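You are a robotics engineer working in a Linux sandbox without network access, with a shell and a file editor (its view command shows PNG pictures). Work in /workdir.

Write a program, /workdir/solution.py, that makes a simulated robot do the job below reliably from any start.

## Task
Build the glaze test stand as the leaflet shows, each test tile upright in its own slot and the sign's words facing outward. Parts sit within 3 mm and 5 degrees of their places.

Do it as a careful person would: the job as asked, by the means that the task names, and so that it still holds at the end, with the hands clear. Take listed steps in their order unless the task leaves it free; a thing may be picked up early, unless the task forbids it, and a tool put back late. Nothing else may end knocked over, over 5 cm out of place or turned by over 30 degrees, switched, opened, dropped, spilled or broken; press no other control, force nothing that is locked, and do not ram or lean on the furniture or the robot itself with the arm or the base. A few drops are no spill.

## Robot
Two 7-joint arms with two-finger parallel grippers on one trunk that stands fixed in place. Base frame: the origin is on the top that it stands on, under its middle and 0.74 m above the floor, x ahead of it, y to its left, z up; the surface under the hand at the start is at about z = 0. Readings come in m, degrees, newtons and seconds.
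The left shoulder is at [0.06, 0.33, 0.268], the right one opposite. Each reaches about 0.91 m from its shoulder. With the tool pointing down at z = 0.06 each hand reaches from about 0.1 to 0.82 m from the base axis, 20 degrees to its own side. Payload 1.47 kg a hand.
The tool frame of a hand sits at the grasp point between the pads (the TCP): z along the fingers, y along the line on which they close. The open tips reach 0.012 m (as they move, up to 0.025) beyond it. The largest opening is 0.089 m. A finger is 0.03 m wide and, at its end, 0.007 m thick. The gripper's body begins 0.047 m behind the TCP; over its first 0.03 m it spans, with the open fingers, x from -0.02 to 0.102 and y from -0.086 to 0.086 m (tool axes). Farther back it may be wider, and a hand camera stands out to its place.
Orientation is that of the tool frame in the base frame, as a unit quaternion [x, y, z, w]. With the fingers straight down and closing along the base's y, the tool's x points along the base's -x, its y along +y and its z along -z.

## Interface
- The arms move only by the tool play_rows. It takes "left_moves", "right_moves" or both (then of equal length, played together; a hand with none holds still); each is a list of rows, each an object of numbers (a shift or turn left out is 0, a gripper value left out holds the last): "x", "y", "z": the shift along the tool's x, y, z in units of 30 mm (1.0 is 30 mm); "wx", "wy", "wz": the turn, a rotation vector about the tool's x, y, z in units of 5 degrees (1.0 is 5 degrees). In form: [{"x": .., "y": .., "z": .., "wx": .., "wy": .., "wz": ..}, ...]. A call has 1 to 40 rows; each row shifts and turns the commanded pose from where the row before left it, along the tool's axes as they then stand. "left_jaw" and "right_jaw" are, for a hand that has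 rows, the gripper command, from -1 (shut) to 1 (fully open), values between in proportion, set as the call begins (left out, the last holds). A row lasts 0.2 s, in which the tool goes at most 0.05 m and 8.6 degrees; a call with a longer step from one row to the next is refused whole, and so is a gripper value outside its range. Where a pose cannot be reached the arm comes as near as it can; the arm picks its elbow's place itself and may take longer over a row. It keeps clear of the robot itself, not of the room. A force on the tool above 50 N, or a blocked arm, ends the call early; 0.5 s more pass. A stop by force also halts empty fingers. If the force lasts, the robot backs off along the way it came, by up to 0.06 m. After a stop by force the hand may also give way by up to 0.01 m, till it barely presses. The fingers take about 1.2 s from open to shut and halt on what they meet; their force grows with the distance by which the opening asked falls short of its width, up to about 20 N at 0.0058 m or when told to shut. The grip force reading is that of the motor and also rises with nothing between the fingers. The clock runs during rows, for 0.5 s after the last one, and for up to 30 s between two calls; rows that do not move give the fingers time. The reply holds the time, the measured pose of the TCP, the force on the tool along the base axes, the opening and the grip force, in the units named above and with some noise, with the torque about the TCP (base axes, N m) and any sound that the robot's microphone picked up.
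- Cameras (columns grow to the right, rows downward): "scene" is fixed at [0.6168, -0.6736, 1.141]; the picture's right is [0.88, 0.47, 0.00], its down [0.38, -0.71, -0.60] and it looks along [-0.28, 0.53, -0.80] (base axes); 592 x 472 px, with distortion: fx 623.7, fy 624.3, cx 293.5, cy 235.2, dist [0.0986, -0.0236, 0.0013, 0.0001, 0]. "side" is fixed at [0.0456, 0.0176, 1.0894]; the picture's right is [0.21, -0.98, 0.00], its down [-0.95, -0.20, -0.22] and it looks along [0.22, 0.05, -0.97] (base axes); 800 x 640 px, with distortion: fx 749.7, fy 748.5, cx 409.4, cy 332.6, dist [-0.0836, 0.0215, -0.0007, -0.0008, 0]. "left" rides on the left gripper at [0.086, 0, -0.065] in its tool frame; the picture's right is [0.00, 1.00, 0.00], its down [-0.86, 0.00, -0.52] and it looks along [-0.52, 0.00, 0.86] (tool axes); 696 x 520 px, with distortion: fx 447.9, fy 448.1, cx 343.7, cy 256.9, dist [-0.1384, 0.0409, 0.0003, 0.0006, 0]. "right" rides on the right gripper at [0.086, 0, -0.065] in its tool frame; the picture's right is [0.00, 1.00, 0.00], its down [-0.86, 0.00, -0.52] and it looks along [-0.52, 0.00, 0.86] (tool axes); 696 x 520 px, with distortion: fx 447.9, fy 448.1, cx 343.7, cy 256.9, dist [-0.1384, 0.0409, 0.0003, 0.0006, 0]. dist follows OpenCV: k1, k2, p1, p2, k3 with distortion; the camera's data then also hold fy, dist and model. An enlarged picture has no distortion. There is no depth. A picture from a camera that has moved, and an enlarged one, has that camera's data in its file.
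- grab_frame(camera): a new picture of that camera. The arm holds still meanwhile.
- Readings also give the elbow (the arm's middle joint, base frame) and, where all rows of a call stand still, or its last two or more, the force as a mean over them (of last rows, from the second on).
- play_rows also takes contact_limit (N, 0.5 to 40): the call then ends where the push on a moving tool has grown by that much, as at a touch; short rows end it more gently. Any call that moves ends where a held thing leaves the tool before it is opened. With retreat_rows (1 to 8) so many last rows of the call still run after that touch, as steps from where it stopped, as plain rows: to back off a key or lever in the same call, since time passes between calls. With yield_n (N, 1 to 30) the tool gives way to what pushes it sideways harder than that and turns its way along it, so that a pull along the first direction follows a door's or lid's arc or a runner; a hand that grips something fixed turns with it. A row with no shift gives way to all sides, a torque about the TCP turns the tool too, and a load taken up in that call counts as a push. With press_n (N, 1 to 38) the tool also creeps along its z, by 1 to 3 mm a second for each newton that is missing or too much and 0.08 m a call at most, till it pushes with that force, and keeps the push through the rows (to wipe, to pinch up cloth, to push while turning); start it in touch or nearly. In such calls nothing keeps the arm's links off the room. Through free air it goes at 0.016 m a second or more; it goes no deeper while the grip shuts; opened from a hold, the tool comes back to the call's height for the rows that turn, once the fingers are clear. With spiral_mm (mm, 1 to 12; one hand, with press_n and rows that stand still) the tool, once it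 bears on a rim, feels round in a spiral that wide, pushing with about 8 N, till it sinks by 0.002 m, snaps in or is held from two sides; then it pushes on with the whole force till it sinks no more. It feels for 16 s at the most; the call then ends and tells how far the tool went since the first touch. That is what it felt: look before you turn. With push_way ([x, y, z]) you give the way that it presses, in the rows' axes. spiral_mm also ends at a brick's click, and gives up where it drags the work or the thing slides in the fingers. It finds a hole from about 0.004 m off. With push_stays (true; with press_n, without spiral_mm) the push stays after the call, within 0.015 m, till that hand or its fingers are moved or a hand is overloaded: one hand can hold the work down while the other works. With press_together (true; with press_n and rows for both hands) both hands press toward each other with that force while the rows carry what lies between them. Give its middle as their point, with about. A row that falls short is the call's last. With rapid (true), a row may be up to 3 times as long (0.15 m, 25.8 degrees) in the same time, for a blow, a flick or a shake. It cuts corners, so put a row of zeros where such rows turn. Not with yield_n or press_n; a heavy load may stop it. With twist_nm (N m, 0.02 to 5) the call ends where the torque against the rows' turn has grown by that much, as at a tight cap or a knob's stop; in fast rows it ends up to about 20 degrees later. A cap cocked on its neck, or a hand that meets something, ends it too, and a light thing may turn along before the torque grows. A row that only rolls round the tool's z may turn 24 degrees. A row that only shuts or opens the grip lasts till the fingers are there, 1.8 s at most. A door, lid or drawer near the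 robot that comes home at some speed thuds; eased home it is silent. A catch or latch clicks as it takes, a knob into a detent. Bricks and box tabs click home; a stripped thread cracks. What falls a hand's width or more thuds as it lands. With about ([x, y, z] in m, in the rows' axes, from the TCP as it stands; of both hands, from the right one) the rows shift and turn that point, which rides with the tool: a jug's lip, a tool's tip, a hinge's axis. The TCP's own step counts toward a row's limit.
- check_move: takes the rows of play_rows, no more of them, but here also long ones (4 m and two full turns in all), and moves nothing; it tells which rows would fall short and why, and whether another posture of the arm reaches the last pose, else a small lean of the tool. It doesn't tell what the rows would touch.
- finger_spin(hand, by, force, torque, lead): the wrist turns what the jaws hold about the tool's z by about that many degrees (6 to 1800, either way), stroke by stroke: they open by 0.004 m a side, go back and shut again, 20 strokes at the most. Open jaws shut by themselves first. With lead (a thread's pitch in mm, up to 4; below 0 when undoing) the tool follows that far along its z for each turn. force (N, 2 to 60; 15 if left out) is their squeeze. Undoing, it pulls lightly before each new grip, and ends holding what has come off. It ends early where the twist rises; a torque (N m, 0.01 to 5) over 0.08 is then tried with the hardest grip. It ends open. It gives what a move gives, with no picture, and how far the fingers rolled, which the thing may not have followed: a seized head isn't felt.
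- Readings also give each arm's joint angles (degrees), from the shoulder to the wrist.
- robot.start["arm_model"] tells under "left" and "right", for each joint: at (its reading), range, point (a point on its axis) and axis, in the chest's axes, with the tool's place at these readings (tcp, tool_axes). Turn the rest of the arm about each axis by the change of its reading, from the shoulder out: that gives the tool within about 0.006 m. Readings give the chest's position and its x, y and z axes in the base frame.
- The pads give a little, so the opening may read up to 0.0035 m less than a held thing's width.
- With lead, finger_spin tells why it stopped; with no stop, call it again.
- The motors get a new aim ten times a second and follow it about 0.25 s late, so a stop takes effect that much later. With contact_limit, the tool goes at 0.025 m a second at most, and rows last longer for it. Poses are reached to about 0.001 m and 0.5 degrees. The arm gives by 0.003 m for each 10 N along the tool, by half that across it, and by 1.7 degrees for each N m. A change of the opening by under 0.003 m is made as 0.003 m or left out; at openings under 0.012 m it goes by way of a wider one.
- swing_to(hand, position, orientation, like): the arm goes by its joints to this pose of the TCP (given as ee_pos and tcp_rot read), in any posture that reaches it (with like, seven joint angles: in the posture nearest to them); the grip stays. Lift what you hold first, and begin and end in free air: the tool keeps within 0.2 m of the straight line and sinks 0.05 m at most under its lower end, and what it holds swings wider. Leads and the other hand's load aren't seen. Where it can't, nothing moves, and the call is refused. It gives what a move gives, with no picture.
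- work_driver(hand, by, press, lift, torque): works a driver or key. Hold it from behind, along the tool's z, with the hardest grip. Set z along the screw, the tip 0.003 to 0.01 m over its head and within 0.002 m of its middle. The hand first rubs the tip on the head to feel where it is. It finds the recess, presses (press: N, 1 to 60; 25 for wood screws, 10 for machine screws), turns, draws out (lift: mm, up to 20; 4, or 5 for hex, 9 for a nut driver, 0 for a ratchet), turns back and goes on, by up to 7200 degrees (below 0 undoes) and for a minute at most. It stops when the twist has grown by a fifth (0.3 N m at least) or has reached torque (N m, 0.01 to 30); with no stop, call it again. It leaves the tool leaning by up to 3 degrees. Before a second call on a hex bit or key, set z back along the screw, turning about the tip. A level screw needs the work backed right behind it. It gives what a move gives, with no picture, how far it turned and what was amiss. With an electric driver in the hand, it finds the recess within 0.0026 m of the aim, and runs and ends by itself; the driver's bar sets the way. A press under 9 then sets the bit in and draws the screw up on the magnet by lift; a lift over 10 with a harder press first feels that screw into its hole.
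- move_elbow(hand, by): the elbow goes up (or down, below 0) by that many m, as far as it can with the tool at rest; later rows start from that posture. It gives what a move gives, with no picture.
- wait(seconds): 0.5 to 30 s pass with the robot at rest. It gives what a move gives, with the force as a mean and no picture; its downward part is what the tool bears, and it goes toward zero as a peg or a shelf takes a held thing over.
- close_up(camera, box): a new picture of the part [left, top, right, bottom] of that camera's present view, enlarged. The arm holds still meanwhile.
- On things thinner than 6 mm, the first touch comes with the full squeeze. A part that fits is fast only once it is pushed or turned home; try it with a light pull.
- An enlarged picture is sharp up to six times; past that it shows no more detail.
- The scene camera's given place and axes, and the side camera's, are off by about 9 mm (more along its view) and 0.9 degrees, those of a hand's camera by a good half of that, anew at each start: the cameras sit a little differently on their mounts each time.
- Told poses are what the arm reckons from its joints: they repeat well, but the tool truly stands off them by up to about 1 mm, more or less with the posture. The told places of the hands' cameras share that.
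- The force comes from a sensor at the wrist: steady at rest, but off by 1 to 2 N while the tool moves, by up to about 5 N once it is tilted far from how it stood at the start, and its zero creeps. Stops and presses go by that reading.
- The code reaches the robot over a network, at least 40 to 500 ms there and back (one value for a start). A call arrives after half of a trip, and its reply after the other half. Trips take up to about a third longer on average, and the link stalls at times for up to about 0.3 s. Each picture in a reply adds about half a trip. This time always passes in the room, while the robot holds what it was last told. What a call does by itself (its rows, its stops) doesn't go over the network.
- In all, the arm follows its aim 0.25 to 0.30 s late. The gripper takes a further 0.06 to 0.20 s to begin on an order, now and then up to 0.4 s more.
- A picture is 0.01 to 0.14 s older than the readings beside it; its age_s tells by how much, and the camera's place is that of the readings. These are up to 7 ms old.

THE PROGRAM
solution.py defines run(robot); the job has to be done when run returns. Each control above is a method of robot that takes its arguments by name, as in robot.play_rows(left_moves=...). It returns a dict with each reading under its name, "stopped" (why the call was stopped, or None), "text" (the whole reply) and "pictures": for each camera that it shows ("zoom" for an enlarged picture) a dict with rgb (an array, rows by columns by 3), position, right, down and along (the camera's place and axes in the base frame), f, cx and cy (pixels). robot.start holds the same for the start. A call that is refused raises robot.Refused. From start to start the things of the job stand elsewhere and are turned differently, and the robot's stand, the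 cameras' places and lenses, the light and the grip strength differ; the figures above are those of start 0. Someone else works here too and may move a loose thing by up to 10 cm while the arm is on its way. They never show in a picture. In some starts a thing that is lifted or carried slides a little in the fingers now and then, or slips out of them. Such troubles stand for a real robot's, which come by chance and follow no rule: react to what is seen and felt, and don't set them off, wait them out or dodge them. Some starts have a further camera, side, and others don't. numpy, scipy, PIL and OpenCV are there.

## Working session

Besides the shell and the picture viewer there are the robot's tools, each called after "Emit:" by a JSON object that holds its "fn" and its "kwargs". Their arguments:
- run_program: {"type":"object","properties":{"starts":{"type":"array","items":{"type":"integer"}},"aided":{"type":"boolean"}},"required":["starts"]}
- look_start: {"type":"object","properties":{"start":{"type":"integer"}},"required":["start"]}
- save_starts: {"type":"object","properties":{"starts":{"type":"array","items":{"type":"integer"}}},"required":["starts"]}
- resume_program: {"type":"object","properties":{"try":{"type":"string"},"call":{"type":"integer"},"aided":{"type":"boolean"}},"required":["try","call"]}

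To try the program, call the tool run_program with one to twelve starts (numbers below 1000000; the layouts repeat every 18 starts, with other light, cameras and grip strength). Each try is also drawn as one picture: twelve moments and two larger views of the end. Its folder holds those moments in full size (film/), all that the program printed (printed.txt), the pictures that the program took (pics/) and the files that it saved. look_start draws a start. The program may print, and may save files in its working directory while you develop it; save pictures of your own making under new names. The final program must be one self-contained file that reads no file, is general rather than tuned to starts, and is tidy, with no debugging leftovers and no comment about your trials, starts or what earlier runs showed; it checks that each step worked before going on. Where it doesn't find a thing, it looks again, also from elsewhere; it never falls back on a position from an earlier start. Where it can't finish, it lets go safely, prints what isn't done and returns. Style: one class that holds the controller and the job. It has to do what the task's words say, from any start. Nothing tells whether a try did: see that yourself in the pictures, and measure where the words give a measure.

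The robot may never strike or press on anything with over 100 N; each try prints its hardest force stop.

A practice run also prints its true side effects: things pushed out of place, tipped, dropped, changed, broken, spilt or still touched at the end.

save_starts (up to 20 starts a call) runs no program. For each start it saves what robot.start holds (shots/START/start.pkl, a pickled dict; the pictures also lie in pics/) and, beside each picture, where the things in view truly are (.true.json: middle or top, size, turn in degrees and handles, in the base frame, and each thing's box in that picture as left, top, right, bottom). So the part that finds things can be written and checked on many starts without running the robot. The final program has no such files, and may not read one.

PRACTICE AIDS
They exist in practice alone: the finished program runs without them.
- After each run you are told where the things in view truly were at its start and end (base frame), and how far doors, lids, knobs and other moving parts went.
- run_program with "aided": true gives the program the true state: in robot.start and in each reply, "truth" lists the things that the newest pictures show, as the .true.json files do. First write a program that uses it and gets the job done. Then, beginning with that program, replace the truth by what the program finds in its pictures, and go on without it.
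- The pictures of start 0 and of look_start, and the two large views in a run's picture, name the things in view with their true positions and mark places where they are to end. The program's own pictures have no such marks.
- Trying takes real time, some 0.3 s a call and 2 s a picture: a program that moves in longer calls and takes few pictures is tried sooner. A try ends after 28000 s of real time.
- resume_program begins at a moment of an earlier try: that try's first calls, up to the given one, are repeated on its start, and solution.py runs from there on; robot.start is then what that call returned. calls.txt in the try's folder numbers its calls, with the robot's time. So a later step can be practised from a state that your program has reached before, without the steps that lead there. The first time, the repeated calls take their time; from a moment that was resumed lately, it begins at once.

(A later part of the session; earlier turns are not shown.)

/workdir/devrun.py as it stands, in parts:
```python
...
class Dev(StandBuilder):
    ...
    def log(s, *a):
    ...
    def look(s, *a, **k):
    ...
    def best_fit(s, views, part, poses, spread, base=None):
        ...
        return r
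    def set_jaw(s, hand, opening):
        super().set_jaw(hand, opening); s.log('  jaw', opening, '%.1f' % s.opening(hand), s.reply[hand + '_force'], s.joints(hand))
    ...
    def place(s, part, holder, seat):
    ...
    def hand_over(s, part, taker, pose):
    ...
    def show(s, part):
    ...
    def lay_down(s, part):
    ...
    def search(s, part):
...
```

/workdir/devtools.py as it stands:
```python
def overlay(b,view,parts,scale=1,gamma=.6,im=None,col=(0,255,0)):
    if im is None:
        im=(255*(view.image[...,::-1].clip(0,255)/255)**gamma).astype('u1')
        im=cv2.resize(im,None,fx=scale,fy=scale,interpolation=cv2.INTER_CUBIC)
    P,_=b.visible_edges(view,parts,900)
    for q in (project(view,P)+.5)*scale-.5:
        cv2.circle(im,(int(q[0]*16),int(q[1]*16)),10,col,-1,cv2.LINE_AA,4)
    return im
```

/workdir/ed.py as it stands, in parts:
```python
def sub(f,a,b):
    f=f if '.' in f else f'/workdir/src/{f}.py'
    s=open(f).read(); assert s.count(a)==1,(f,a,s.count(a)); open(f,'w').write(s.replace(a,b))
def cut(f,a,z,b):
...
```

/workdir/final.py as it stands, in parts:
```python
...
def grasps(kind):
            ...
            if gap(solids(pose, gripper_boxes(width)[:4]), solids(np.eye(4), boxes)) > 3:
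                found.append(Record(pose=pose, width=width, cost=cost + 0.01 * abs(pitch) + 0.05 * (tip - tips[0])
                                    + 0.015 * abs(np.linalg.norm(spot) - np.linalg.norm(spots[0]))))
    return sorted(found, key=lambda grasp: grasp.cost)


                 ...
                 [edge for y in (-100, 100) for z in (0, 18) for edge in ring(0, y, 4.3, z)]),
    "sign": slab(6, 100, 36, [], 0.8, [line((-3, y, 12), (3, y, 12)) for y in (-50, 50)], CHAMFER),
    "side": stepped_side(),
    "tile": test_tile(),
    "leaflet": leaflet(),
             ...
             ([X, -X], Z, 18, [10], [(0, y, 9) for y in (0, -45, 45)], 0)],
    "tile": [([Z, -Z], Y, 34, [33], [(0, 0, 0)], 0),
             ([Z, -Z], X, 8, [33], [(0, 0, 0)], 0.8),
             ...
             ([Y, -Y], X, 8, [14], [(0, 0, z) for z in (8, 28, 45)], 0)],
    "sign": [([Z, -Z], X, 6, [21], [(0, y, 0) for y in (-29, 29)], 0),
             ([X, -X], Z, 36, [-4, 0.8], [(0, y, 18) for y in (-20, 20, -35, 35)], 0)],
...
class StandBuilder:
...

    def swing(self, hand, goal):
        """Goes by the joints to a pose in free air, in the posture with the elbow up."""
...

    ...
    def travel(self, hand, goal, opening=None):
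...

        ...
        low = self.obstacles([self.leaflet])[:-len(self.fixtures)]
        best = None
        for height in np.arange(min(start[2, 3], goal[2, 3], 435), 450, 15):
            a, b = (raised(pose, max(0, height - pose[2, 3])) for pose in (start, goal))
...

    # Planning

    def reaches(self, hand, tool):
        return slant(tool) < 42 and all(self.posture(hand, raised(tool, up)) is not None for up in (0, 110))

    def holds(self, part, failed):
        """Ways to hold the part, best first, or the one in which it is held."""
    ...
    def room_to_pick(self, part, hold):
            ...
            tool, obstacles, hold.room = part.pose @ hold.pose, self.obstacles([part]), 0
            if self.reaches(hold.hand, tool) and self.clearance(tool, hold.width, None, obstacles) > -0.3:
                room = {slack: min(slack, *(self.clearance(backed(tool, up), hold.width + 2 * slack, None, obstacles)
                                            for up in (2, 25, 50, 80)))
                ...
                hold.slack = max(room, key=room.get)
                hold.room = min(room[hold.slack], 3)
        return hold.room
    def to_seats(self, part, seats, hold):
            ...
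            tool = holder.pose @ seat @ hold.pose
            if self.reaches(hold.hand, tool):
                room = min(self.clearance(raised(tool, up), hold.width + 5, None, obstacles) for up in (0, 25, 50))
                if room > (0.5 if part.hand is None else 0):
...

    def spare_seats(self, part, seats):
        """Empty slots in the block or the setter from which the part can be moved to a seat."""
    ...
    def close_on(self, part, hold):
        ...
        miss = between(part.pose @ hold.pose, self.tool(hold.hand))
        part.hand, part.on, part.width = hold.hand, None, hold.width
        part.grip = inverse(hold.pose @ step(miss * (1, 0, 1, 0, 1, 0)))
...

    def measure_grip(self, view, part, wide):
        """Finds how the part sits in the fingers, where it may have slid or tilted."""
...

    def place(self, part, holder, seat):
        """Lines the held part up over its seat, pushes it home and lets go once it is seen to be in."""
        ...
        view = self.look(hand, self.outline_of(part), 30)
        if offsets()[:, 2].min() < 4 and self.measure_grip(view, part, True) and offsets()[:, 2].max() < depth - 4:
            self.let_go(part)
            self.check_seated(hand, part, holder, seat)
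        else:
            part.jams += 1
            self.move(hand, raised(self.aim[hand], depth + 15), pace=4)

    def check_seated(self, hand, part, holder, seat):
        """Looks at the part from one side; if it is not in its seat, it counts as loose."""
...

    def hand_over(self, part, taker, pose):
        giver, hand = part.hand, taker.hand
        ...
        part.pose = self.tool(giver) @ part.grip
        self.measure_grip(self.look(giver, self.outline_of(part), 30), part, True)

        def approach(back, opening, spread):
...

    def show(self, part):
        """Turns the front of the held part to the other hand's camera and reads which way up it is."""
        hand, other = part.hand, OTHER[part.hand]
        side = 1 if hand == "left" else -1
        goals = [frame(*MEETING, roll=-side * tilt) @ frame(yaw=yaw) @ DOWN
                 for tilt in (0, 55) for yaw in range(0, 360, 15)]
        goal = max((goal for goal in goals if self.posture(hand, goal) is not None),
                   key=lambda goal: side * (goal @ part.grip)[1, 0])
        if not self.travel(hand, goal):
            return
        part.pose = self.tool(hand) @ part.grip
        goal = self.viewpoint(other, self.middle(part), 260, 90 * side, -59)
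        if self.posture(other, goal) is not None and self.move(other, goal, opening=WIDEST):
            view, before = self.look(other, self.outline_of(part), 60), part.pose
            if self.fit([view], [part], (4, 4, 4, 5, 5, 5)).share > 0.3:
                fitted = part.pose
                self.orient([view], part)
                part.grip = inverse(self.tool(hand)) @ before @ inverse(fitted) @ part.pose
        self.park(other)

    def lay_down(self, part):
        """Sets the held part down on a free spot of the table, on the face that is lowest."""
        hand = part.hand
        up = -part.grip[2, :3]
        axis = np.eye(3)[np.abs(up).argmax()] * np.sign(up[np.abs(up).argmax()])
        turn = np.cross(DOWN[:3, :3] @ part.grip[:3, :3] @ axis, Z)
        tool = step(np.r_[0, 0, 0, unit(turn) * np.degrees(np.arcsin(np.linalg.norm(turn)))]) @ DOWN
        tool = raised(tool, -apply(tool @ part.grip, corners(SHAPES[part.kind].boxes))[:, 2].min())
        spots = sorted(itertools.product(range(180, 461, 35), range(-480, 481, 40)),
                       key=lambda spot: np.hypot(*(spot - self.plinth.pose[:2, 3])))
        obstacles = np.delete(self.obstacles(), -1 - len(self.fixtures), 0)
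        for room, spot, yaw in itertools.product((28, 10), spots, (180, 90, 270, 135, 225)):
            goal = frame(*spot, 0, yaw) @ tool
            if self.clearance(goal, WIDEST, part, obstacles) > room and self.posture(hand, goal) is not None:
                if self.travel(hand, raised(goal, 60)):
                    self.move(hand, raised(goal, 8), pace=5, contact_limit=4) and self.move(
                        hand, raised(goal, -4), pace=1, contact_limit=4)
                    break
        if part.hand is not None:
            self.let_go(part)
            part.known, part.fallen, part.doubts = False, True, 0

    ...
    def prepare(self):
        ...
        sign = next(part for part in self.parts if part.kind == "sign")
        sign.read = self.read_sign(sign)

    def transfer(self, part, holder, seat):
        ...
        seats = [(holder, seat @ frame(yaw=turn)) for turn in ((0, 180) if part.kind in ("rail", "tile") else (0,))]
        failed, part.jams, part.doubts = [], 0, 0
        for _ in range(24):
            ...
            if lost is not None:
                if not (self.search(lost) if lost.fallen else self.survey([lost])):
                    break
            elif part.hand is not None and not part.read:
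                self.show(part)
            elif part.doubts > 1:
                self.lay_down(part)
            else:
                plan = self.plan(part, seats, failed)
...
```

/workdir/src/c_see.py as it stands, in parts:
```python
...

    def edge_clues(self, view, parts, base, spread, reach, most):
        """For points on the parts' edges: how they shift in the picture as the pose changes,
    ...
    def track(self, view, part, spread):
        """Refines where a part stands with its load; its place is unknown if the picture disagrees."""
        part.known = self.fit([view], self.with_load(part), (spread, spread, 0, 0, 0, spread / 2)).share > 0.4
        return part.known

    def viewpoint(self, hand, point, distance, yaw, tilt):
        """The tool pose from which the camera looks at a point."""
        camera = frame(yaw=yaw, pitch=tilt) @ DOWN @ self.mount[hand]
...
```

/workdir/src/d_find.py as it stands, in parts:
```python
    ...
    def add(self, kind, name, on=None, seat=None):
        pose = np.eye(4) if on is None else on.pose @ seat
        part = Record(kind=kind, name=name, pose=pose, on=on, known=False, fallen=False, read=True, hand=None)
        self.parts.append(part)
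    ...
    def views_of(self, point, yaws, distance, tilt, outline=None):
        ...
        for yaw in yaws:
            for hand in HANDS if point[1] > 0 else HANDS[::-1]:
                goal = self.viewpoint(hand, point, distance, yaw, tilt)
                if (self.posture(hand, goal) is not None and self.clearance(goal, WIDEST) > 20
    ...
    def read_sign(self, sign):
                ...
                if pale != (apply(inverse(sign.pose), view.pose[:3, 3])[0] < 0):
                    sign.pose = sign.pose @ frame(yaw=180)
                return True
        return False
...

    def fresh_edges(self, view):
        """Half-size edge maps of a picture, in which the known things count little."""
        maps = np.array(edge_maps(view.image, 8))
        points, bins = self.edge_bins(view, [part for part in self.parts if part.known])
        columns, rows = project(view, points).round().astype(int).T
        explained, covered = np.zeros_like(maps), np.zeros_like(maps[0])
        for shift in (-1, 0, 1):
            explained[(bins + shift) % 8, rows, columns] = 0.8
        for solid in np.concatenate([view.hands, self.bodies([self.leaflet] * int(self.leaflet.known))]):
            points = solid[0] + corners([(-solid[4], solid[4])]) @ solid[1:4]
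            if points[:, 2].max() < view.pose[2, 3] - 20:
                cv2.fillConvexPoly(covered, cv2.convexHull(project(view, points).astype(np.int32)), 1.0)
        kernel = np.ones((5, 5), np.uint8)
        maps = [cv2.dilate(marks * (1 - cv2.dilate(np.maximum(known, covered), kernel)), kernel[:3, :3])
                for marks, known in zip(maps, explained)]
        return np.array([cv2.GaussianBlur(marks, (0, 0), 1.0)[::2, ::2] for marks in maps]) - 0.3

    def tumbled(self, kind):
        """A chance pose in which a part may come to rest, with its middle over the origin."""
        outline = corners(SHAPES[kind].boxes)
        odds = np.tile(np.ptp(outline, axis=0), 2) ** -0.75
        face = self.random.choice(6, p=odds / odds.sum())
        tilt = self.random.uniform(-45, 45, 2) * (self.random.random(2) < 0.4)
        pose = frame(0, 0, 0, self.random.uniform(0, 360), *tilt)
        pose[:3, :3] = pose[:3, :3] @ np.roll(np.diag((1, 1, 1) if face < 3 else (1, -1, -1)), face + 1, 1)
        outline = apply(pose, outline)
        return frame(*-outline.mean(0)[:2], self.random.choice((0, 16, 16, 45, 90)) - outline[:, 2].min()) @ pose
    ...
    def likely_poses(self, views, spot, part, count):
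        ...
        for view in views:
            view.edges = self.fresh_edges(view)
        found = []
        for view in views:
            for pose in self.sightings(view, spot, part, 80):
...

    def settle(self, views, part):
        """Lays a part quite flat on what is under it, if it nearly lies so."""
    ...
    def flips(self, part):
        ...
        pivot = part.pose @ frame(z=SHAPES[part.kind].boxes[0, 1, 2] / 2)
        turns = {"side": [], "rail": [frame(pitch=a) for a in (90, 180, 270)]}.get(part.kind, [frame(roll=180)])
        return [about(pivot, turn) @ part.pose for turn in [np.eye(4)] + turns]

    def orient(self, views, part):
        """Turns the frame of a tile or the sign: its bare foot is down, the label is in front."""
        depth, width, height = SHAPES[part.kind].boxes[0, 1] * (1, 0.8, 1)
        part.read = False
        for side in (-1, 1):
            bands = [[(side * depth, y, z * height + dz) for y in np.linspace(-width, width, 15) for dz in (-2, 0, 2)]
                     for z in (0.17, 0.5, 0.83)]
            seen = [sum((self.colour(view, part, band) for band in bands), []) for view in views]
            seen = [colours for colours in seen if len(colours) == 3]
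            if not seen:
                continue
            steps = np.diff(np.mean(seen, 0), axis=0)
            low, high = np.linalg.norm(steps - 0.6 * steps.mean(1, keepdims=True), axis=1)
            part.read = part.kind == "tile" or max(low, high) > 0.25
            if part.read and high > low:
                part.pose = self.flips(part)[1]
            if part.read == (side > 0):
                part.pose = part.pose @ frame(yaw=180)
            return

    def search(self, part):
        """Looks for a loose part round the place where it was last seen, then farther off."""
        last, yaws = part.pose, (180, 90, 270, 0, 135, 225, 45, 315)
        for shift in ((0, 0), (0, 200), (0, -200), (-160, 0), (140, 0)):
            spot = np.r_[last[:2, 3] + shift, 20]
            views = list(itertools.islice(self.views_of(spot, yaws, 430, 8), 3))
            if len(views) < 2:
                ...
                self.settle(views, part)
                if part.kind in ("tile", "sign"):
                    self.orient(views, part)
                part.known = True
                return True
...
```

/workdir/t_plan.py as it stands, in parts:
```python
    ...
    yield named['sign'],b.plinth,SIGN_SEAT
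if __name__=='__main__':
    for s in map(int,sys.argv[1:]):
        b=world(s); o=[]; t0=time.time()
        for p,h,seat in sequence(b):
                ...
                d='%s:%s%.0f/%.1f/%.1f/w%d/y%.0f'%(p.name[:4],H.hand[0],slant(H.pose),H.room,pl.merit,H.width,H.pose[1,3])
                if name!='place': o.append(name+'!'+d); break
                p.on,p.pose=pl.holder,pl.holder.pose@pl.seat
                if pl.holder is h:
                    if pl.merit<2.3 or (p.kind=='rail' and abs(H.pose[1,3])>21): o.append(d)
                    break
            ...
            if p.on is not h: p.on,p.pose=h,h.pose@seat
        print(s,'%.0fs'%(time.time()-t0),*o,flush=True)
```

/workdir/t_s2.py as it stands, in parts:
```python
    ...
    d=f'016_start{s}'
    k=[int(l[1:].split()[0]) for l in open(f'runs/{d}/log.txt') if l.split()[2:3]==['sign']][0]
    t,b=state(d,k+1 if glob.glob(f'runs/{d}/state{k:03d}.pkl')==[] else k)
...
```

View /workdir/v/a.png

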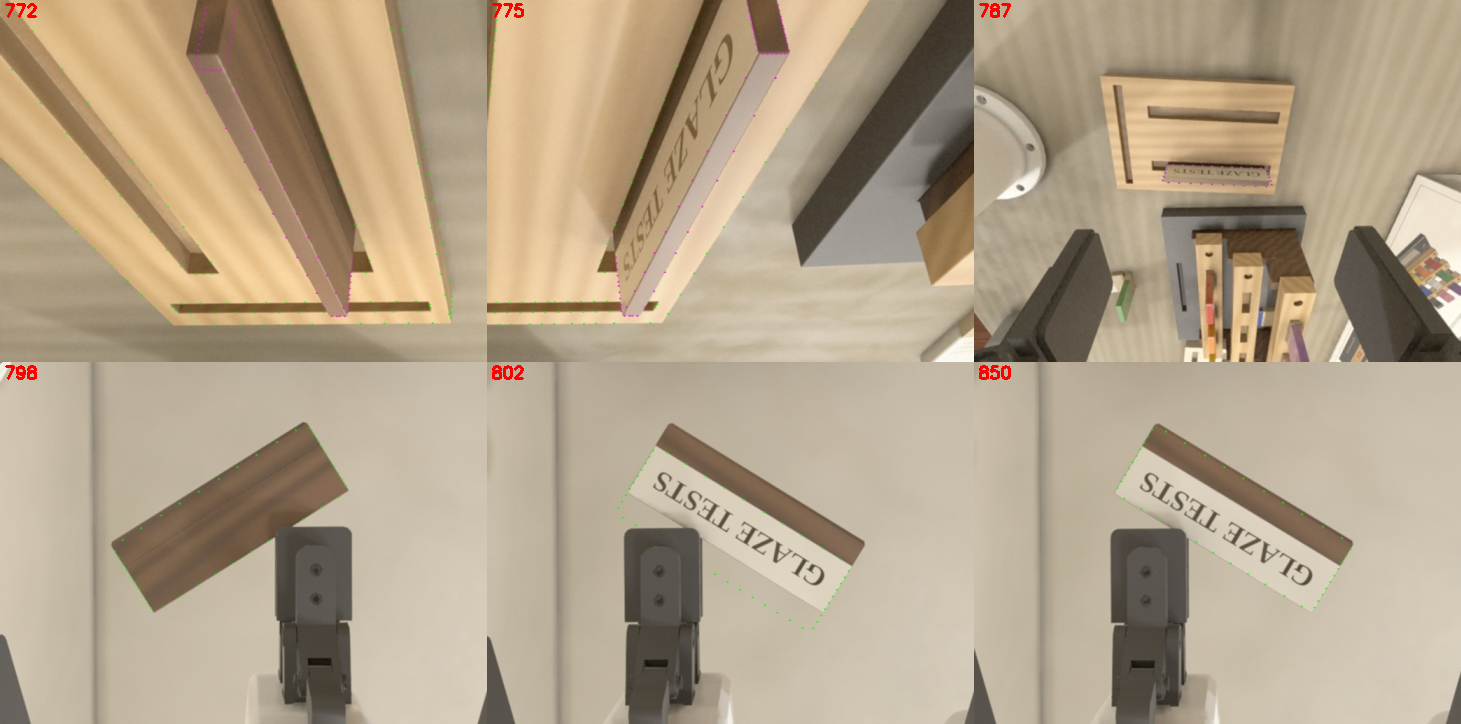

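```bash
cd /workdir; python3 - <<'E'
from ed import *
# --- shapes and grips
sub('a_head','''    "sign": slab(6, 100, 36, [], 0.8, [line((-3, y, 12), (3, y, 12)) for y in (-50, 50)], CHAMFER),
''','''    "sign": slab(6, 100, 36, [], 0.8, [line((-3, y, 12), (3, y, 12)) for y in (-50, 50)]
                 + [line((-3, -50, 12), (-3, 50, 12))], CHAMFER),
''')
sub('a_head','''    "sign": [([Z, -Z], X, 6, [21], [(0, y, 0) for y in (-29, 29)], 0),''','''    "sign": [([Z, -Z], X, 6, [18.5, 12, 21], [(0, y, 0) for y in (-29, 29)], 0),''')
sub('a_head','''cost=cost + 0.01 * abs(pitch) + 0.05 * (tip - tips[0])
''','''cost=cost + 0.01 * abs(pitch) + 0.05 * (tip - min(tips))
''')
sub('a_head','[18.5, 12, 21]','[12, 18.5, 21]')
sub('a_head','0.05 * (tip - min(tips))','0.05 * (tip - tips[0])')

# --- arm
sub('b_arm','''    def swing(self, hand, goal):''','''    def raise_elbow(self, hand):
        if abs(self.joints(hand)[2]) > 45:
            self.reply = self.robot.move_elbow(hand=hand, by=0.3)
            self.aim[hand] = self.tool(hand)

    def swing(self, hand, goal):''')

# --- seeing
sub('c_see','''        """Refines where a part stands with its load; its place is unknown if the picture disagrees."""
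        part.known = self.fit([view], self.with_load(part), (spread, spread, 0, 0, 0, spread / 2)).share > 0.4
''','''        """Refines where a part stands with its load; its place is unknown if the picture disagrees."""
        group = self.with_load(part)
        for member in group[1:]:
            member.pose = member.on.pose @ member.seat
        part.known = self.fit([view], group, (spread, spread, 0, 0, 0, spread / 2)).share > 0.4
''')
sub('c_see','''    def edge_clues(self''','''    def screened(self, view, part):
        """Whether other parts hide much of this one."""
        seen, unscreened = (len(self.visible_edges(v, [part], 500)[0]) for v in (view, altered(view, scene=[])))
        return seen < 0.7 * unscreened

    def edge_clues(self''')

# --- finding
sub('d_find','''pose=pose, on=on, known=False, fallen=False, read=True, hand=None)''','''pose=pose, on=on, seat=seat, hand=None,
                      known=False, fallen=False, sure=True)''')
sub('d_find','''            for hand in HANDS if point[1] > 0 else HANDS[::-1]:
''','''            for hand in sorted(HANDS if point[1] > 0 else HANDS[::-1], key=self.parked):
''')
sub('d_find','''                    sign.pose = sign.pose @ frame(yaw=180)
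''','''                    sign.pose, sign.seat = sign.pose @ frame(yaw=180), sign.seat @ frame(yaw=180)
''')
cut('d_find','    def orient(self','    def search(self','''    def orient(self, views, part):
        """Turns the frame of a tile or the sign so that its bare foot is down and the label in front.

        False if the pictures do not tell.
        """
        depth, width, height = SHAPES[part.kind].boxes[0, 1] * (1, 0.8, 1)
        steps = {-1: [[], []], 1: [[], []]}
        for view, side in itertools.product(views, steps):
            low, middle, high = (
                self.colour(view, part, list(itertools.product([side * depth], np.linspace(-width, width, 15),
                                                               share * height + np.arange(-2, 3, 2))))
                for share in (0.17, 0.5, 0.83))
            for found, end in zip(steps[side], (low, high)):
                if middle and end:
                    change = end[0] - middle[0]
                    found.append(np.linalg.norm(change - 0.6 * change.mean()))
        side = max(steps, key=lambda side: max(sum(steps[side], [-1])))
        low, high = (np.mean(found or [0.15]) for found in steps[side])
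        sure = any(steps[side]) and max(low, high) > (0.3 if part.kind == "sign" else 0)
        if high > low + 0.1 * (not sure):
            part.pose = self.flips(part)[1]
        if part.kind == "sign" and sure == (side > 0):
            part.pose = part.pose @ frame(yaw=180)
        return sure

''')
sub('d_find','''        turns = {"side": [], "rail": [frame(pitch=a) for a in (90, 180, 270)]}.get(part.kind, [frame(roll=180)])
''','''        turns = {"side": [], "rail": [frame(pitch=a) for a in (90, 180, 270)], "tile": [frame(roll=180)],
                 "sign": [frame(roll=180), frame(pitch=180), frame(yaw=180)]}[part.kind]
''')
sub('d_find','''                if part.kind in ("tile", "sign"):
                    self.orient(views, part)
''','''                part.sure = part.kind in ("side", "rail") or self.orient(views, part)
''')

# --- job
cut('e_job','        best = None\n        for height','    # Planning','''        bonus = max(10, 19 - min(self.clearance(pose, width, load, tall) for pose in (start, goal)))
        best = None
        for height in np.arange(min(start[2, 3], goal[2, 3], 435), 450, 15):
            a, b = (raised(pose, max(0, height - pose[2, 3])) for pose in (start, goal))
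            room = min(min(self.clearance(raised(pose, -extra), width, load, low),
                           self.clearance(pose, width, load, tall) + bonus) for pose in [a] + self.path(hand, a, b, 20))
            if room > 6 and any(self.posture(hand, top) is None for top, end in ((a, start), (b, goal))
                                if top[2, 3] > end[2, 3]):
                room = 6
            if best is None or room > best[0] + 1:
                best = room, a, b
            if room >= 18:
                break
        _, a, b = best
        self.raise_elbow(hand)
        if a[2, 3] > start[2, 3] + 1 and not self.move(hand, a):
            return False
        return self.move(hand, b, goal, opening=opening)

    def parked(self, hand):
        return np.abs(between(self.aim[hand], RESTS[hand])).max() < 8

    def park(self, hand):
        """Takes an arm out of the other's way and puts its elbow upright again."""
        if self.parked(hand):
            return
        if not self.travel(hand, RESTS[hand]):
            self.move(hand, raised(self.aim[hand], max(0, 380 - self.aim[hand][2, 3])))
        if (abs(self.joints(hand)[2]) > 25 or not self.parked(hand)) and self.aim[hand][2, 3] > 300:
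            self.swing(hand, RESTS[hand])

''')
cut('e_job','    def reaches(self','    def holds(self','''    def ease(self, hand, tool):
        """How easily the arm reaches a pose and the air above it, from 0 (not at all) to 3."""
        bend = 0
        for up in (0, 110):
            joints = self.posture(hand, raised(tool, up)) if slant(tool) < 42 else None
            if joints is None:
                return 0
            bend = max(bend, joints[3])
        return min(3, (179 - bend) / 4)

''')
sub('e_job','''            if self.reaches(hold.hand, tool) and self.clearance(tool, hold.width, None, obstacles) > -0.3:
''','''            ease = self.ease(hold.hand, tool)
            if ease and self.clearance(tool, hold.width, None, obstacles) > -0.3:
''')
sub('e_job','hold.room = min(room[hold.slack], 3)','hold.room = min(room[hold.slack], ease)')
cut('e_job','            if self.reaches(hold.hand, tool):\n','    def spare_seats','''            ease = self.ease(hold.hand, tool)
            if not ease:
                continue
            room = min(self.clearance(raised(tool, up), hold.width + 5, None, obstacles) for up in (0, 25, 50))
            if room > (0.5 if part.hand is None else 0):
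                eye = (raised(tool, 15) @ CAMERA_MOUNT)[:3, 3]
                cost = 0.35 * (1 - np.cos(np.radians(heading(tool) - heading(holder.pose) - liked)))
                cost += hidden(apply(holder.pose @ seat, [(0, 0, 20)]), eye, obstacles)[0]
                yield Record(merit=min(room, ease, hold.room) - cost, holder=holder, seat=seat,
                             act=partial(self.place, part, holder, seat))

''')
cut('e_job','    def measure_grip(self','    def place(self','''    def pads(self, part):
        return self.tool(part.hand) @ frame(z=fingertip(part.width) - 9)

    def measure_grip(self, view, part):
        """Follows a small slide of the part in the fingers. False if it is not found there.

        The sign is seen edge on, which hardly shows its tilt.
        """
        if self.screened(view, part):
            return True
        spread = (1, 0.3, 0.7, 0.2, 0.3, 0.2) if part.kind == "sign" else (2.5, 0.3, 3, 0.2, 4, 0.3)
        part.sure = self.fit([view], [part], spread, self.pads(part)).share > 0.65 - 0.12 * part.doubts
        if part.sure:
            part.grip = inverse(view.tool) @ part.pose
        part.pose = view.tool @ part.grip
        return part.sure

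    def measure(self, part, holder, seat, wide):
        """Looks at the held part and at its seat in one picture."""
        near = {"side": box(0, 0, 140, 80, 0, 86), "rail": box(0, 0, 120, 230, -30, 18),
                "tile": box(0, 0, 40, 100, 0, 30), "sign": box(0, 0, 50, 120, 0, 36)}[part.kind]
        part.pose = self.tool(part.hand) @ part.grip
        view = self.look(part.hand, np.r_[apply(holder.pose @ seat, corners([near])), self.outline_of(part)], 20)
        if not self.measure_grip(view, part) or wide and not self.track(view, self.root(holder), 3):
            return False
        spread = 1.0 if wide else 0.4
        self.fit([view], self.with_load(holder) if part.kind == "rail" else [holder],
                 (spread, spread, 0, 0, 0, spread / 3))
        return True

''')
sub('e_job','''        if offsets()[:, 2].min() < 4 and self.measure_grip(view, part, True) and offsets()[:, 2].max() < depth - 4:
            self.let_go(part)
            self.check_seated(hand, part, holder, seat)
        else:
            part.jams += 1
''','''        if offsets()[:, 2].min() < 4 and self.measure_grip(view, part) and offsets()[:, 2].max() < depth - 4:
            self.let_go(part)
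            self.check_seated(hand, part, holder, seat)
        else:
            part.jams += 1
            part.sure &= part.kind != "sign" or part.jams % 3 != 1
''')
cut('e_job','    def check_seated(self','    def hand_over(self','''    def sits_in(self, part, holder, seat):
        """Notes the part as seated if it is as good as there."""
        seated = altered(part, pose=holder.pose @ seat)
        if (np.linalg.norm(self.middle(part) - self.middle(seated)) < 2.8
                and np.linalg.norm(between(seated.pose, part.pose)[3:]) < 4):
            part.pose, part.on, part.seat, part.fallen = seated.pose, holder, seat, False
        return part.on is holder

    def check_seated(self, hand, part, holder, seat):
        """Looks at the part from one side or another; if it is not in its seat, it counts as loose."""
        part.pose = holder.pose @ seat
        outline = np.r_[self.outline_of(part), apply(part.pose, corners([box(0, 0, 70, 110, 0, 20)]))]
        yaws = [heading(self.aim[hand]) + turn for turn in (30, -30)] + [0, 50, -50, 180, 130, -130]
        chances = 3
        for view in self.views_of(self.middle(part), yaws, 220, 0, outline):
            if not self.track(view, self.root(holder), 2):
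                self.root(holder).known = True
            part.pose = holder.pose @ seat
            fit = self.fit([view], [part], (1, 1, 3, 3, 3, 1))
            if fit.count > 30 and fit.share > 0.62 and self.sits_in(part, holder, seat):
                return
            part.pose = holder.pose @ seat
            chances -= fit.count > 30
            if not chances:
                break
        part.known, part.fallen = False, True

''')
sub('e_job','''        self.measure_grip(self.look(giver, self.outline_of(part), 30), part, True)
''','''        if not self.measure_grip(self.look(giver, self.outline_of(part), 30), part):
            return
''')
cut('e_job','    def show(self','    def lay_down(self','''    def show(self, part):
        """Shows the held part to the other hand's camera: how it sits, and which way up it is."""
        hand, other = part.hand, OTHER[part.hand]
        side = 1 if hand == "left" else -1
        part.doubts += 1
        goals = [frame(*MEETING, roll=-side * tilt) @ frame(yaw=yaw) @ DOWN
                 for tilt in (0, 55) for yaw in range(0, 360, 15)]
        goal = max((goal for goal in goals if self.posture(hand, goal) is not None),
                   key=lambda goal: side * (goal @ part.grip)[1, 0] + abs(goal[1, 1]))
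        self.move(hand, raised(self.aim[hand], np.clip(260 - self.aim[hand][2, 3], 0, 120)))
        if part.hand is None or not self.travel(hand, goal):
            return
        pads, held = self.pads(part), self.tool(hand) @ part.grip
        part.pose = held
        goal = self.viewpoint(other, self.middle(part), 260, 90 * side, -59)
        if self.posture(other, goal) is not None and self.move(other, goal, opening=WIDEST):
            reach = np.linalg.norm(self.outline_of(part) - pads[:3, 3], axis=1).max()
            view = self.look(other, apply(pads, corners([box(0, 0, 2 * reach, 0, -0.5 * reach, reach)])))
            poses = [about(pads, frame(z=z, pitch=pitch)) @ pose for pitch in range(-75, 76, 15) for z in (0, 8)
                     for pose in (self.flips(part) if part.kind == "sign" else [held])]
            if self.best_fit([view], part, poses, (3, 1, 3, 0.5, 5, 0.5), pads).share > 0.4:
                part.sure = part.kind in ("side", "rail") or self.orient([view], part)
                grip = inverse(self.tool(hand)) @ part.pose
                part.grip = squared(grip, part.width, part.kind)
            part.pose = self.tool(hand) @ part.grip
        self.park(other)

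''')
sub('e_job','''                if self.travel(hand, raised(goal, 60)):
                    self.move(hand, raised(goal, 8), pace=5, contact_limit=4) and self.move(
                        hand, raised(goal, -4), pace=1, contact_limit=4)
                    break
''','''                if self.travel(hand, raised(goal, 60)):
                    if self.move(hand, raised(goal, 8), pace=5, contact_limit=4):
                        self.move(hand, raised(goal, -8), pace=1, contact_limit=4)
                    break
                if part.hand is None:
                    break
''')
sub('e_job','''        spots = sorted(itertools.product(range(180, 461, 35), range(-480, 481, 40)),
''','''        spots = sorted(itertools.product(range(220, 461, 30), range(-480, 481, 40)),
''')
sub('e_job','itertools.product((28, 10), spots','itertools.product((29, 10), spots')
sub('e_job','''        sign.read = self.read_sign(sign)''','''        sign.sure = self.read_sign(sign)''')
sub('e_job','''                if not (self.search(lost) if lost.fallen else self.survey([lost])):
                    break
            elif part.hand is not None and not part.read:
                self.show(part)
            elif part.doubts > 1:
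                self.lay_down(part)
''','''                if not (self.search(lost) if lost.fallen else self.survey([lost])):
                    break
                if lost is part and part.sure:
                    any(self.sits_in(part, *seat) for seat in seats)
            elif part.hand is not None and not part.sure:
                self.show(part) if part.doubts < 5 else self.lay_down(part)
''')
E
grep -n "\.read\b" src/*.py devrun.py
```

```text
devrun.py:67:        super().show(part); s.log('SHOWN', part.name, part.read)
devrun.py:72:        r = super().search(part); s.log('SEARCH', part.name, r, s.middle(part), 'up', part.pose[2, :3], 'read', part.read, '%.0fs' % (_time.process_time() - t)); return r
```

```bash
cd /workdir; python3 - <<'E'
from ed import *
sub('e_job','''(3, 1, 3, 0.5, 5, 0.5), pads).share > 0.4:
                part.sure = part.kind in ("side", "rail") or self.orient([view], part)
                grip = inverse(self.tool(hand)) @ part.pose
                part.grip = squared(grip, part.width, part.kind)
''','''(3, 0, 3, 0, 5, 0), pads).share > 0.4:
                part.sure = part.kind in ("side", "rail") or self.orient([view], part)
                part.grip = inverse(self.tool(hand)) @ part.pose
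''')
sub('e_job','''            if not self.track(view, self.root(holder), 2):
                self.root(holder).known = True
''','''            self.track(view, self.root(holder), 2)
''')
sub('e_job','part.hand, part.on, part.width = hold.hand, None, hold.width','part.hand, part.on, part.width, part.doubts = hold.hand, None, hold.width, 0')
sub('e_job','part.known, part.fallen, part.doubts = False, True, 0','part.known, part.fallen = False, True')
sub('e_job','failed, part.jams, part.doubts = [], 0, 0','failed, part.jams = [], 0')
sub('a_head','"tile": [([Z, -Z], Y, 34, [33], [(0, 0, 0)], 0),','"tile": [([Z, -Z], Y, 34, [26, 33], [(0, 0, 0)], 0),')
s=open('devrun.py').read().replace('part.read','part.sure'); open('devrun.py','w').write(s)
sub('devrun.py',"    def set_jaw(s","""    def raise_elbow(s, hand):
        j, t = s.joints(hand), s.tool(hand); super().raise_elbow(hand)
        if abs(j[2]) > 45: s.log('  ELBOW', hand, j, s.joints(hand), between(t, s.tool(hand)))
    def set_jaw(s""")
E
grep -h "LAID\|SEARCH\|LOST" runs/018_start{2,3,4,6,8}/log.txt | cut -c1-110 | awk '{$2=""; print}' | sed 's/ tile//; s/read.*//' | paste - - | cut -c1-170 | head -50
```

```text
[211  LAID green [ 346.25 -110.37 -0.59]	[223  SEARCH green True [ 345.29 -108.8 27.5 ] up [0. 0. 1.] 
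[246  LAID green [179.92 81.2 0.65]	[260  SEARCH green True [179.49 81.98 27.5 ] up [-0. -0. 1.] 
[282  LAID green [180.59 79.91 -0.03]	[294  SEARCH green True [180.34 80.5 27.5 ] up [ 0. -0. 1.] 
[316  LAID green [180.3 78.98 0.14]	[328  SEARCH green True [307.72 84.26 79.66] up [-0.32 -0.95 0.06] 
[380  LAID white [181.19 79.16 55.58]	[432  SEARCH white False [181.22 79.31 83.08] up [-0. -0.01 1. ] 
[456  LAID blue [180.53 80.78 7.99]	[482  SEARCH blue True [183.98 80.44 25.97] up [-0.09 -0.03 1. ] 
[508  SEARCH blue True [184.48 81.16 26.14] up [-0.06 0.04 1. ] 	[534  SEARCH blue True [185.97 80.25 27.5 ] up [-0. -0. 1.] 
[554  SEARCH blue True [107.57 289.68 22.7 ] up [ 0.42 -0.06 0.91] 	[867  LAID orange [181.41 78.76 15.7 ]
[267  LAID white [ 180.68 -118.89 0.73]	[294  SEARCH white True [ 180.39 -119.01 27.5 ] up [ 0. -0. 1.] 
[317  LAID white [ 181.2 -119.57 0.51]	[344  SEARCH white True [ 180.56 -119.74 27.5 ] up [-0. -0. 1.] 
[387  LAID blue [390.37 28.01 -0.53]	[414  SEARCH blue True [389.46 26.65 27.5 ] up [ 0. -0. 1.] 
[437  LAID blue [ 180.84 -120.59 0.07]	[467  SEARCH blue True [ 181. -120.9 27.5] up [-0. 0. 1.] 
[490  LAID blue [ 181.1 -118.32 0.4 ]	[502  SEARCH blue True [ 180.67 -118.88 27.5 ] up [-0. -0. 1.] 
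[525  LAID blue [ 181.01 -119.01 0.32]	[552  SEARCH blue True [ 180.44 -118.88 27.5 ] up [-0. -0. 1.] 
[575  LAID blue [ 181.34 -119.91 0.33]	[280  LAID red [179.8 40.28 0.09]
[294  SEARCH red True [308.6 11.33 79.66] up [-0.4 0.91 -0.01] 	[326  SEARCH red True [179.04 41.3 27.5 ] up [-0. 0. 1.] 
[349  LAID red [182.09 0.61 0.4 ]	[379  SEARCH red True [181.52 1.8 27.5 ] up [ 0. -0. 1.] 
[401  LAID red [180.34 39.76 0.51]	[415  SEARCH red True [179.84 41.24 27.5 ] up [-0. 0. 1.] 
[438  LAID red [180.89 38.89 0.21]	[452  SEARCH red True [180.02 41.01 27.5 ] up [-0. -0. 1.] 
[476  LAID orange [180.39 -79.88 0.2 ]	[503  SEARCH orange True [179.61 -79.1 17.84] up [ 0. -0. 1.] 
[531  SEARCH orange True [179.73 -79.37 27.5 ] up [-0. -0. 1.] 	[553  LAID orange [180.28 -79.68 0.22]
[580  SEARCH orange True [179.43 -78.82 27.5 ] up [-0. -0. 1.] 	[674  SEARCH orange True [310.06 25.73 51.37] up [ 0.64 -0.01 -0.76] 
[209  LAID green [180.59 121.32 -0.14]	[236  SEARCH green True [180.02 120.54 27.5 ] up [-0. 0. 1.] 
[258  LAID green [179.57 119.62 0.11]	[282  SEARCH green True [178.94 118.82 27.5 ] up [0. 0. 1.] 
[304  LAID green [180.67 119.34 0.13]	[316  SEARCH green True [179.64 118.37 27.5 ] up [ 0. -0. 1.] 
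[338  LAID green [181.09 119.58 0.06]	[362  SEARCH green True [180.37 118.99 27.5 ] up [0. 0. 1.] 
[384  LAID green [180.24 119.4 2.48]	[420  LAID white [180.63 121.05 55.44]
[482  SEARCH white False [180.59 120.92 82.94] up [-0. -0. 1.] 	[507  LAID blue [180.88 120.46 8.23]
[521  SEARCH blue True [145.62 113.96 4. ] up [-1. 0. 0.] 	[574  SEARCH blue True [163.71 177.87 4. ] up [-1. 0. 0.] 
[609  LAID blue [180.81 118.98 8.88]	[623  SEARCH blue True [205.16 120.03 4. ] up [-1. -0. 0.] 
[680  LAID blue [179.33 120.51 0.36]	[694  SEARCH blue True [144.7 116.34 4. ] up [-1. -0. -0.] 
[787  SEARCH sign True [300.81 305.81 37.13] up [-0. -0. -1.] 	[239  LAID white [180.43 1.01 0.18]
[272  SEARCH white True [180.11 0.37 27.5 ] up [-0. 0. 1.] 	[301  LAID white [179.73 0.16 0.52]
[332  SEARCH white True [179.32 -0.05 27.5 ] up [-0. 0. 1.] 	[355  LAID white [180.23 -0.32 0.76]
[389  SEARCH white True [179.59 -0.55 27.5 ] up [-0. -0. 1.] 	[412  LAID white [180.54 0.82 0.76]
[444  SEARCH white True [179.65 0.99 27.5 ] up [-0. -0. 1.] 	[467  LAID white [180.66 -0.08 0.61]
[491  LAID blue [181.07 0.75 55.15]	[553  SEARCH blue False [181.06 0.69 82.65] up [-0. -0. 1.] 
```

```bash
cd /workdir; export OMP_NUM_THREADS=1 OPENBLAS_NUM_THREADS=1; sed -i 's/part.pose,p.on=/XX/; s/p.on,p.pose=pl.holder,pl.holder.pose@pl.seat/p.on,p.pose,p.seat=pl.holder,pl.holder.pose@pl.seat,pl.seat/' t_plan.py; sed -i "s/o=\[\]; t0=time.time()/o=[]; t0=time.time(); hid=0; deep=0/; s/                if name!='place'/                if name=='place' and p.kind=='tile' and pl.holder is h: T_=h.pose@pl.seat@H.pose; hid+=hidden(apply(h.pose@pl.seat,[(0,0,20)]),(raised(T_,15)@CAMERA_MOUNT)[:3,3],b.obstacles([p]))[0]; deep+=(H.pose@frame(z=fingertip(H.width)))[2,3]-15*np.sin(np.radians(slant(H.pose)))<30\n                if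 p.kind=='sign': o.append('z%.0f'%(H.pose[2,3]-24.6))\n                if name!='place'/; s/print(s,'%.0fs'%(time.time()-t0),/print(s,'%.0fs'%(time.time()-t0),'hid',hid,'deep',deep,/; s/pl.merit<2.3/pl.merit<1.6/" t_plan.py; (python3 t_plan.py 0 1 2 3 4 5 6 7 8 > /tmp/p1.txt & python3 t_plan.py 9 10 11 12 13 14 15 16 17 > /tmp/p2.txt; wait); cat /tmp/p1.txt /tmp/p2.txt
```

```text
0 2s hid 0 deep 9 z19
1 2s hid 0 deep 9 yell:r12/2.5/1.5/w34/y0 z19
2 7s hid 0 deep 9 z23 via-sign:l32/3.0/1.7/w6/y-42 z19
3 6s hid 0 deep 7 blac:r32/1.6/0.9/w34/y0 blue:r32/3.0/1.2/w8/y-13 yell:r22/2.7/0.0/w8/y-9 z19
4 2s hid 0 deep 9 z19
5 2s hid 0 deep 9 z19
6 6s hid 0 deep 9 z16 via-sign:l32/1.8/0.8/w6/y42 z19
7 2s hid 0 deep 9 z19
8 4s hid 0 deep 9 z19
9 1s hid 0 deep 9 z19
10 3s hid 0 deep 9 yell:r22/2.3/0.3/w34/y0 z19
11 1s hid 0 deep 9 z19
12 3s hid 0 deep 9 z19
13 1s hid 0 deep 9 z19
14 1s hid 0 deep 9 z19
15 4s hid 0 deep 9 z19
16 3s hid 0 deep 8 yell:r32/2.4/0.6/w8/y13 z19
17 4s hid 0 deep 9 yell:r22/2.3/0.2/w34/y0 z19
```

```bash
cd /workdir; python3 - <<'E'
from ed import *
sub('e_job','''< 2.8
                and np.linalg.norm(between(seated.pose, part.pose)[3:]) < 4):''','''< 4
                and np.linalg.norm(between(seated.pose, part.pose)[3:]) < 4.5):''')
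cut('d_find','    def fresh_edges(self','    def tumbled(self','''    def fresh_edges(self, view):
        """Edge maps of a picture in which the known things count little."""
        maps = np.array(edge_maps(view.image, 8))
        points, bins = self.edge_bins(view, [part for part in self.parts if part.known])
        columns, rows = project(view, points).round().astype(int).T
        explained, covered = np.zeros_like(maps), np.zeros_like(maps[0])
        for shift in (-1, 0, 1):
            explained[(bins + shift) % 8, rows, columns] = 0.8
        for solid in np.concatenate([view.hands, self.bodies([self.leaflet] * int(self.leaflet.known))]):
            points = solid[0] + corners([(-solid[4], solid[4])]) @ solid[1:4]
            if points[:, 2].max() < view.pose[2, 3] - 20:
                cv2.fillConvexPoly(covered, cv2.convexHull(project(view, points).astype(np.int32)), 1.0)
        kernel = np.ones((5, 5), np.uint8)
        return np.array([cv2.dilate(marks * (1 - cv2.dilate(np.maximum(known, covered), kernel)), kernel[:3, :3])
                         for marks, known in zip(maps, explained)]) - 0.3

    def evidence(self, views, part):
        """For each visible edge point of the part: how well the fresh edges bear it out."""
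        found = []
        for view in views:
            points, bins = self.edge_bins(view, [part], 400)
            columns, rows = project(view, points).round().astype(int).T
            found += list(view.edges[bins, rows, columns])
        return np.array(found or [-1])

''')
sub('d_find','''            view.edges = self.fresh_edges(view)
        found = []
''','''            view.edges = np.array([cv2.GaussianBlur(marks, (0, 0), 1.0)[::2, ::2] for marks in self.fresh_edges(view)])
        found = []
''')
sub('d_find','''    def settle(self''','''    def best_sighting(self, views, part, poses, spread):
        """Fits the part from each pose and keeps the one that the pictures and gravity bear out best."""
        for view in views:
            view.edges = self.fresh_edges(view)
        fits, obstacles = [], self.obstacles([part])
        for pose in poses:
            part.pose = pose
            self.fit(views, [part], spread)
            evidence, air = self.evidence(views, part), abs(gap(self.bodies([part]), obstacles))
            fits.append(Record(score=evidence.sum() - 2 * max(0, air - 2), share=evidence.mean(), pose=part.pose))
        self.fits = fits
        best = max(fits, key=lambda fit: fit.score)
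        part.pose = best.pose
        return best

    def settle(self''')
E
cat > t_search.py <<'E'
from lk import *
import re
def fix(b):
    NOM={'side':SIDE_SEATS+[s for k,s in BLOCK_SEATS],'rail':RAIL_SEATS,'tile':TILE_SEATS+[s for k,s in SETTER_SEATS],'sign':[SIGN_SEAT,BLOCK_SEATS[2][1]]}
    for p in b.parts:
        if p.on is not None and not hasattr(p,'seat'):
            p.seat=min((s@frame(yaw=t) for s in NOM[p.kind] for t in(0,180)),key=lambda s:np.abs(between(p.on.pose@s,p.pose)).sum())
def cases(d):
    R=Run(d); log=open(f'runs/{d}/log.txt').read().split('\n'); prev=0
    for l in log:
        m=re.match(r'\[(\d+) \d+s\] SEARCH (.*?) (True|False) \[(.*?)\]',l)
        if m:
            k0=max(int(f[-7:-4]) for f in glob.glob(f'runs/{d}/search*.pkl') if int(f[-7:-4])<int(m[1]))
            ks=[k for k,x in R.looks.items() if k0<k<=int(m[1]) and x[2][0]=='search']
            yield R,ks,m[2],np.array(m[4].split(),float)
if __name__=='__main__':
  for d in sys.argv[1:]:
    for R,ks,name,res in cases(d):
        b,views=R.at(ks[2],ks[0],ks[1]); fix(b)
        part=next(p for p in b.parts if p.name==name and not p.known); last=part.pose; t0=time.time()
        b.fit=b.fit; ok=b.plinth.known; b.track(views[0],b.plinth,3); b.plinth.known=ok
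        spot=np.r_[last[:2,3],20]
        poses=b.likely_poses(views,spot,part,14)+[raised(last,-f) for f in range(0,61,12)]
        r=b.best_sighting(views,part,poses,(3,3,3,6,6,4)); M=b.middle(part)
        far=[f for f in b.fits if np.linalg.norm(b.middle(altered(part,pose=f.pose))-M)>30]
        print(d[9:],ks[0],name[:5],'last',last[:2,3].round(),'old',res.round(),'new',M.round(),'up',part.pose[2,:3].round(1),'%.0f %.2f'%(r.score,r.share),'next %.0f'%max([f.score for f in far]+[-99]),'#%d'%[f is r for f in b.fits].index(True),flush=True)
        cv2.imwrite(f'v/s_{d}_{ks[0]}.jpg',np.hstack([overlay(b,v,[part]) for v in views]))
E
export OMP_NUM_THREADS=1 OPENBLAS_NUM_THREADS=1; (timeout 560 python3 t_search.py 018_start2 018_start4 018_start11 018_start13 > /tmp/s1.txt 2>&1 & timeout 560 python3 t_search.py 018_start6 018_start8 018_start3 > /tmp/s2.txt 2>&1; wait); cat /tmp/s1.txt /tmp/s2.txt
```

```text
2 213 green last [ 346. -110.] old [ 345. -109.   28.] new [ 345. -109.   28.] up [-0. -0.  1.] 40 0.44 next 24 #13
2 250 green last [180.  81.] old [179.  82.  28.] new [179.  82.  28.] up [0. 0. 1.] 44 0.52 next 18 #3
2 284 green last [181.  80.] old [180.  80.  28.] new [180.  80.  28.] up [ 0. -0.  1.] 42 0.53 next 22 #14
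2 318 green last [180.  79.] old [308.  84.  80.] new [180.  80.  27.] up [-0.  0.  1.] 45 0.51 next 27 #3
2 383 white last [181.  79.] old [181.  79.  83.] new [181.  80.  30.] up [ 0. -0.  1.] 39 0.47 next -5 #18
2 460 blue  last [181.  81.] old [184.  80.  26.] new [200.  80.  14.] up [ 1.   0.3 -0. ] 56 0.58 next 54 #7
2 486 blue  last [187.  81.] old [184.  81.  26.] new [200.  79.  11.] up [-1.  -0.  -0.1] 58 0.61 next 53 #3
2 512 blue  last [186.  80.] old [186.  80.  28.] new [200.  79.  11.] up [-1.  -0.  -0.1] 59 0.60 next 54 #5
2 538 blue  last [186.  81.] old [108. 290.  23.] new [149.  81.   6.] up [ 1. -0. -0.] 54 0.51 next 52 #7
4 284 red t last [180.  40.] old [309.  11.  80.] new [179.  42.  28.] up [ 0. -0.  1.] 44 0.53 next -46 #9
4 315 red t last [307. -15.] old [179.  41.  28.] new [179.  41.  27.] up [0. 0. 1.] 45 0.52 next 5 #4
4 352 red t last [182.   1.] old [182.   2.  28.] new [182.   2.  28.] up [ 0. -0.  1.] 42 0.50 next -42 #2
4 405 red t last [180.  40.] old [180.  41.  28.] new [180.  41.  27.] up [ 0. -0.  1.] 44 0.55 next -46 #1
4 442 red t last [181.  39.] old [180.  41.  28.] new [180.  41.  28.] up [-0. -0.  1.] 40 0.55 next -41 #3
4 478 orang last [180. -80.] old [180. -79.  18.] new [180. -79.  28.] up [ 0. -0.  1.] 45 0.52 next 29 #6
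4 507 orang last [181. -79.] old [180. -79.  28.] new [180. -80.  28.] up [ 0.  0. -1.] 46 0.50 next -38 #1
4 555 orang last [180. -80.] old [179. -79.  28.] new [180. -79.  27.] up [ 0. -0.  1.] 45 0.52 next -57 #6
4 664 orang last [291.  20.] old [310.  26.  51.] new [307.  27.  53.] up [ 0.5 -0.1 -0.9] 5 0.08 next 5 #12
11 348 sign last [318. 201.] old [330. 191.  33.] new [330. 191.  33.] up [-0. -0.  1.] 48 0.42 next 13 #11
13 326 sign last [253.  20.] old [252.  20.  36.] new [323.  18. 135.] up [ 0.1  1.  -0. ] 6 0.07 next 2 #9
13 353 sign last [ 151. -120.] old [ 152. -119.   18.] new [ 152. -119.   17.] up [-0. -0.  1.] 62 0.42 next 9 #0
6 214 green last [181. 121.] old [180. 121.  28.] new [179. 121.  26.] up [-0.  0.  1.] 44 0.53 next 28 #6
6 260 green last [180. 120.] old [179. 119.  28.] new [178. 119.  27.] up [-0. -0.  1.] 41 0.53 next 21 #6
6 306 green last [181. 119.] old [180. 118.  28.] new [179. 119.  28.] up [-0.  0. -1.] 42 0.48 next -14 #2
6 340 green last [181. 120.] old [180. 119.  28.] new [180. 119.  27.] up [ 0. -0.  1.] 44 0.52 next 22 #4
6 423 white last [181. 121.] old [181. 121.  83.] new [179. 119.  28.] up [-0. -0.  1.] 39 0.46 next -6 #19
6 511 blue  last [181. 120.] old [146. 114.   4.] new [164. 176.   5.] up [-1.   0.1  0. ] 70 0.64 next 61 #8
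6 564 blue  last [331.  61.] old [164. 178.   4.] new [164. 177.   4.] up [1.  0.  0.1] 68 0.62 next 52 #1
6 613 blue  last [181. 119.] old [205. 120.   4.] new [147. 116.   4.] up [ 1.  -0.1  0.1] 63 0.61 next 58 #4
6 684 blue  last [179. 121.] old [145. 116.   4.] new [145. 116.   4.] up [-1.   0.   0.1] 61 0.58 next 43 #13
6 777 sign last [295. 305.] old [301. 306.  37.] new [300. 305.  36.] up [-0. -0.  1.] 49 0.39 next -14 #5
8 242 white last [180.   1.] old [180.   0.  28.] new [180.   0.  27.] up [0. 0. 1.] 46 0.54 next -62 #14
8 303 white last [180.   0.] old [179.  -0.  28.] new [179.   0.  27.] up [-0. -0.  1.] 48 0.56 next -49 #14
8 359 white last [180.  -0.] old [180.  -1.  28.] new [180.  -1.  26.] up [-0.  0.  1.] 47 0.56 next -48 #4
8 414 white last [181.   1.] old [180.   1.  28.] new [180.   1.  27.] up [0. 0. 1.] 46 0.56 next -62 #12
8 494 blue  last [181.   1.] old [181.   1.  83.] new [180.  -0.  27.] up [0. 0. 1.] 39 0.48 next -1 #19
3 269 white last [ 181. -119.] old [ 180. -119.   28.] new [ 180. -119.   27.] up [-0.  0.  1.] 46 0.58 next -40 #3
3 319 white last [ 181. -120.] old [ 181. -120.   28.] new [ 180. -120.   27.] up [ 0. -0.  1.] 48 0.61 next -47 #2
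3 392 blue  last [390.  28.] old [389.  27.  28.] new [390.  27.  28.] up [-0.  0.  1.] 43 0.55 next 7 #9
3 442 blue  last [ 181. -121.] old [ 181. -121.   28.] new [ 181. -121.   27.] up [-0.  0.  1.] 44 0.56 next 20 #1
3 492 blue  last [ 181. -118.] old [ 181. -119.   28.] new [ 180. -119.   27.] up [-0. -0.  1.] 45 0.55 next 20 #14
3 527 blue  last [ 181. -119.] old [ 180. -119.   28.] new [ 181. -119.   28.] up [ 0. -0.  1.] 42 0.53 next -4 #4
```

```bash
cd /workdir; python3 -c "
import cv2,numpy as np
ims=[cv2.imread('v/s_018_start%s.jpg'%s) for s in ('13_326','4_664')]
cv2.imwrite('v/a.png',cv2.resize(np.vstack(ims),None,fx=.85,fy=.85,interpolation=cv2.INTER_AREA))"
```

```text
(no output)
```

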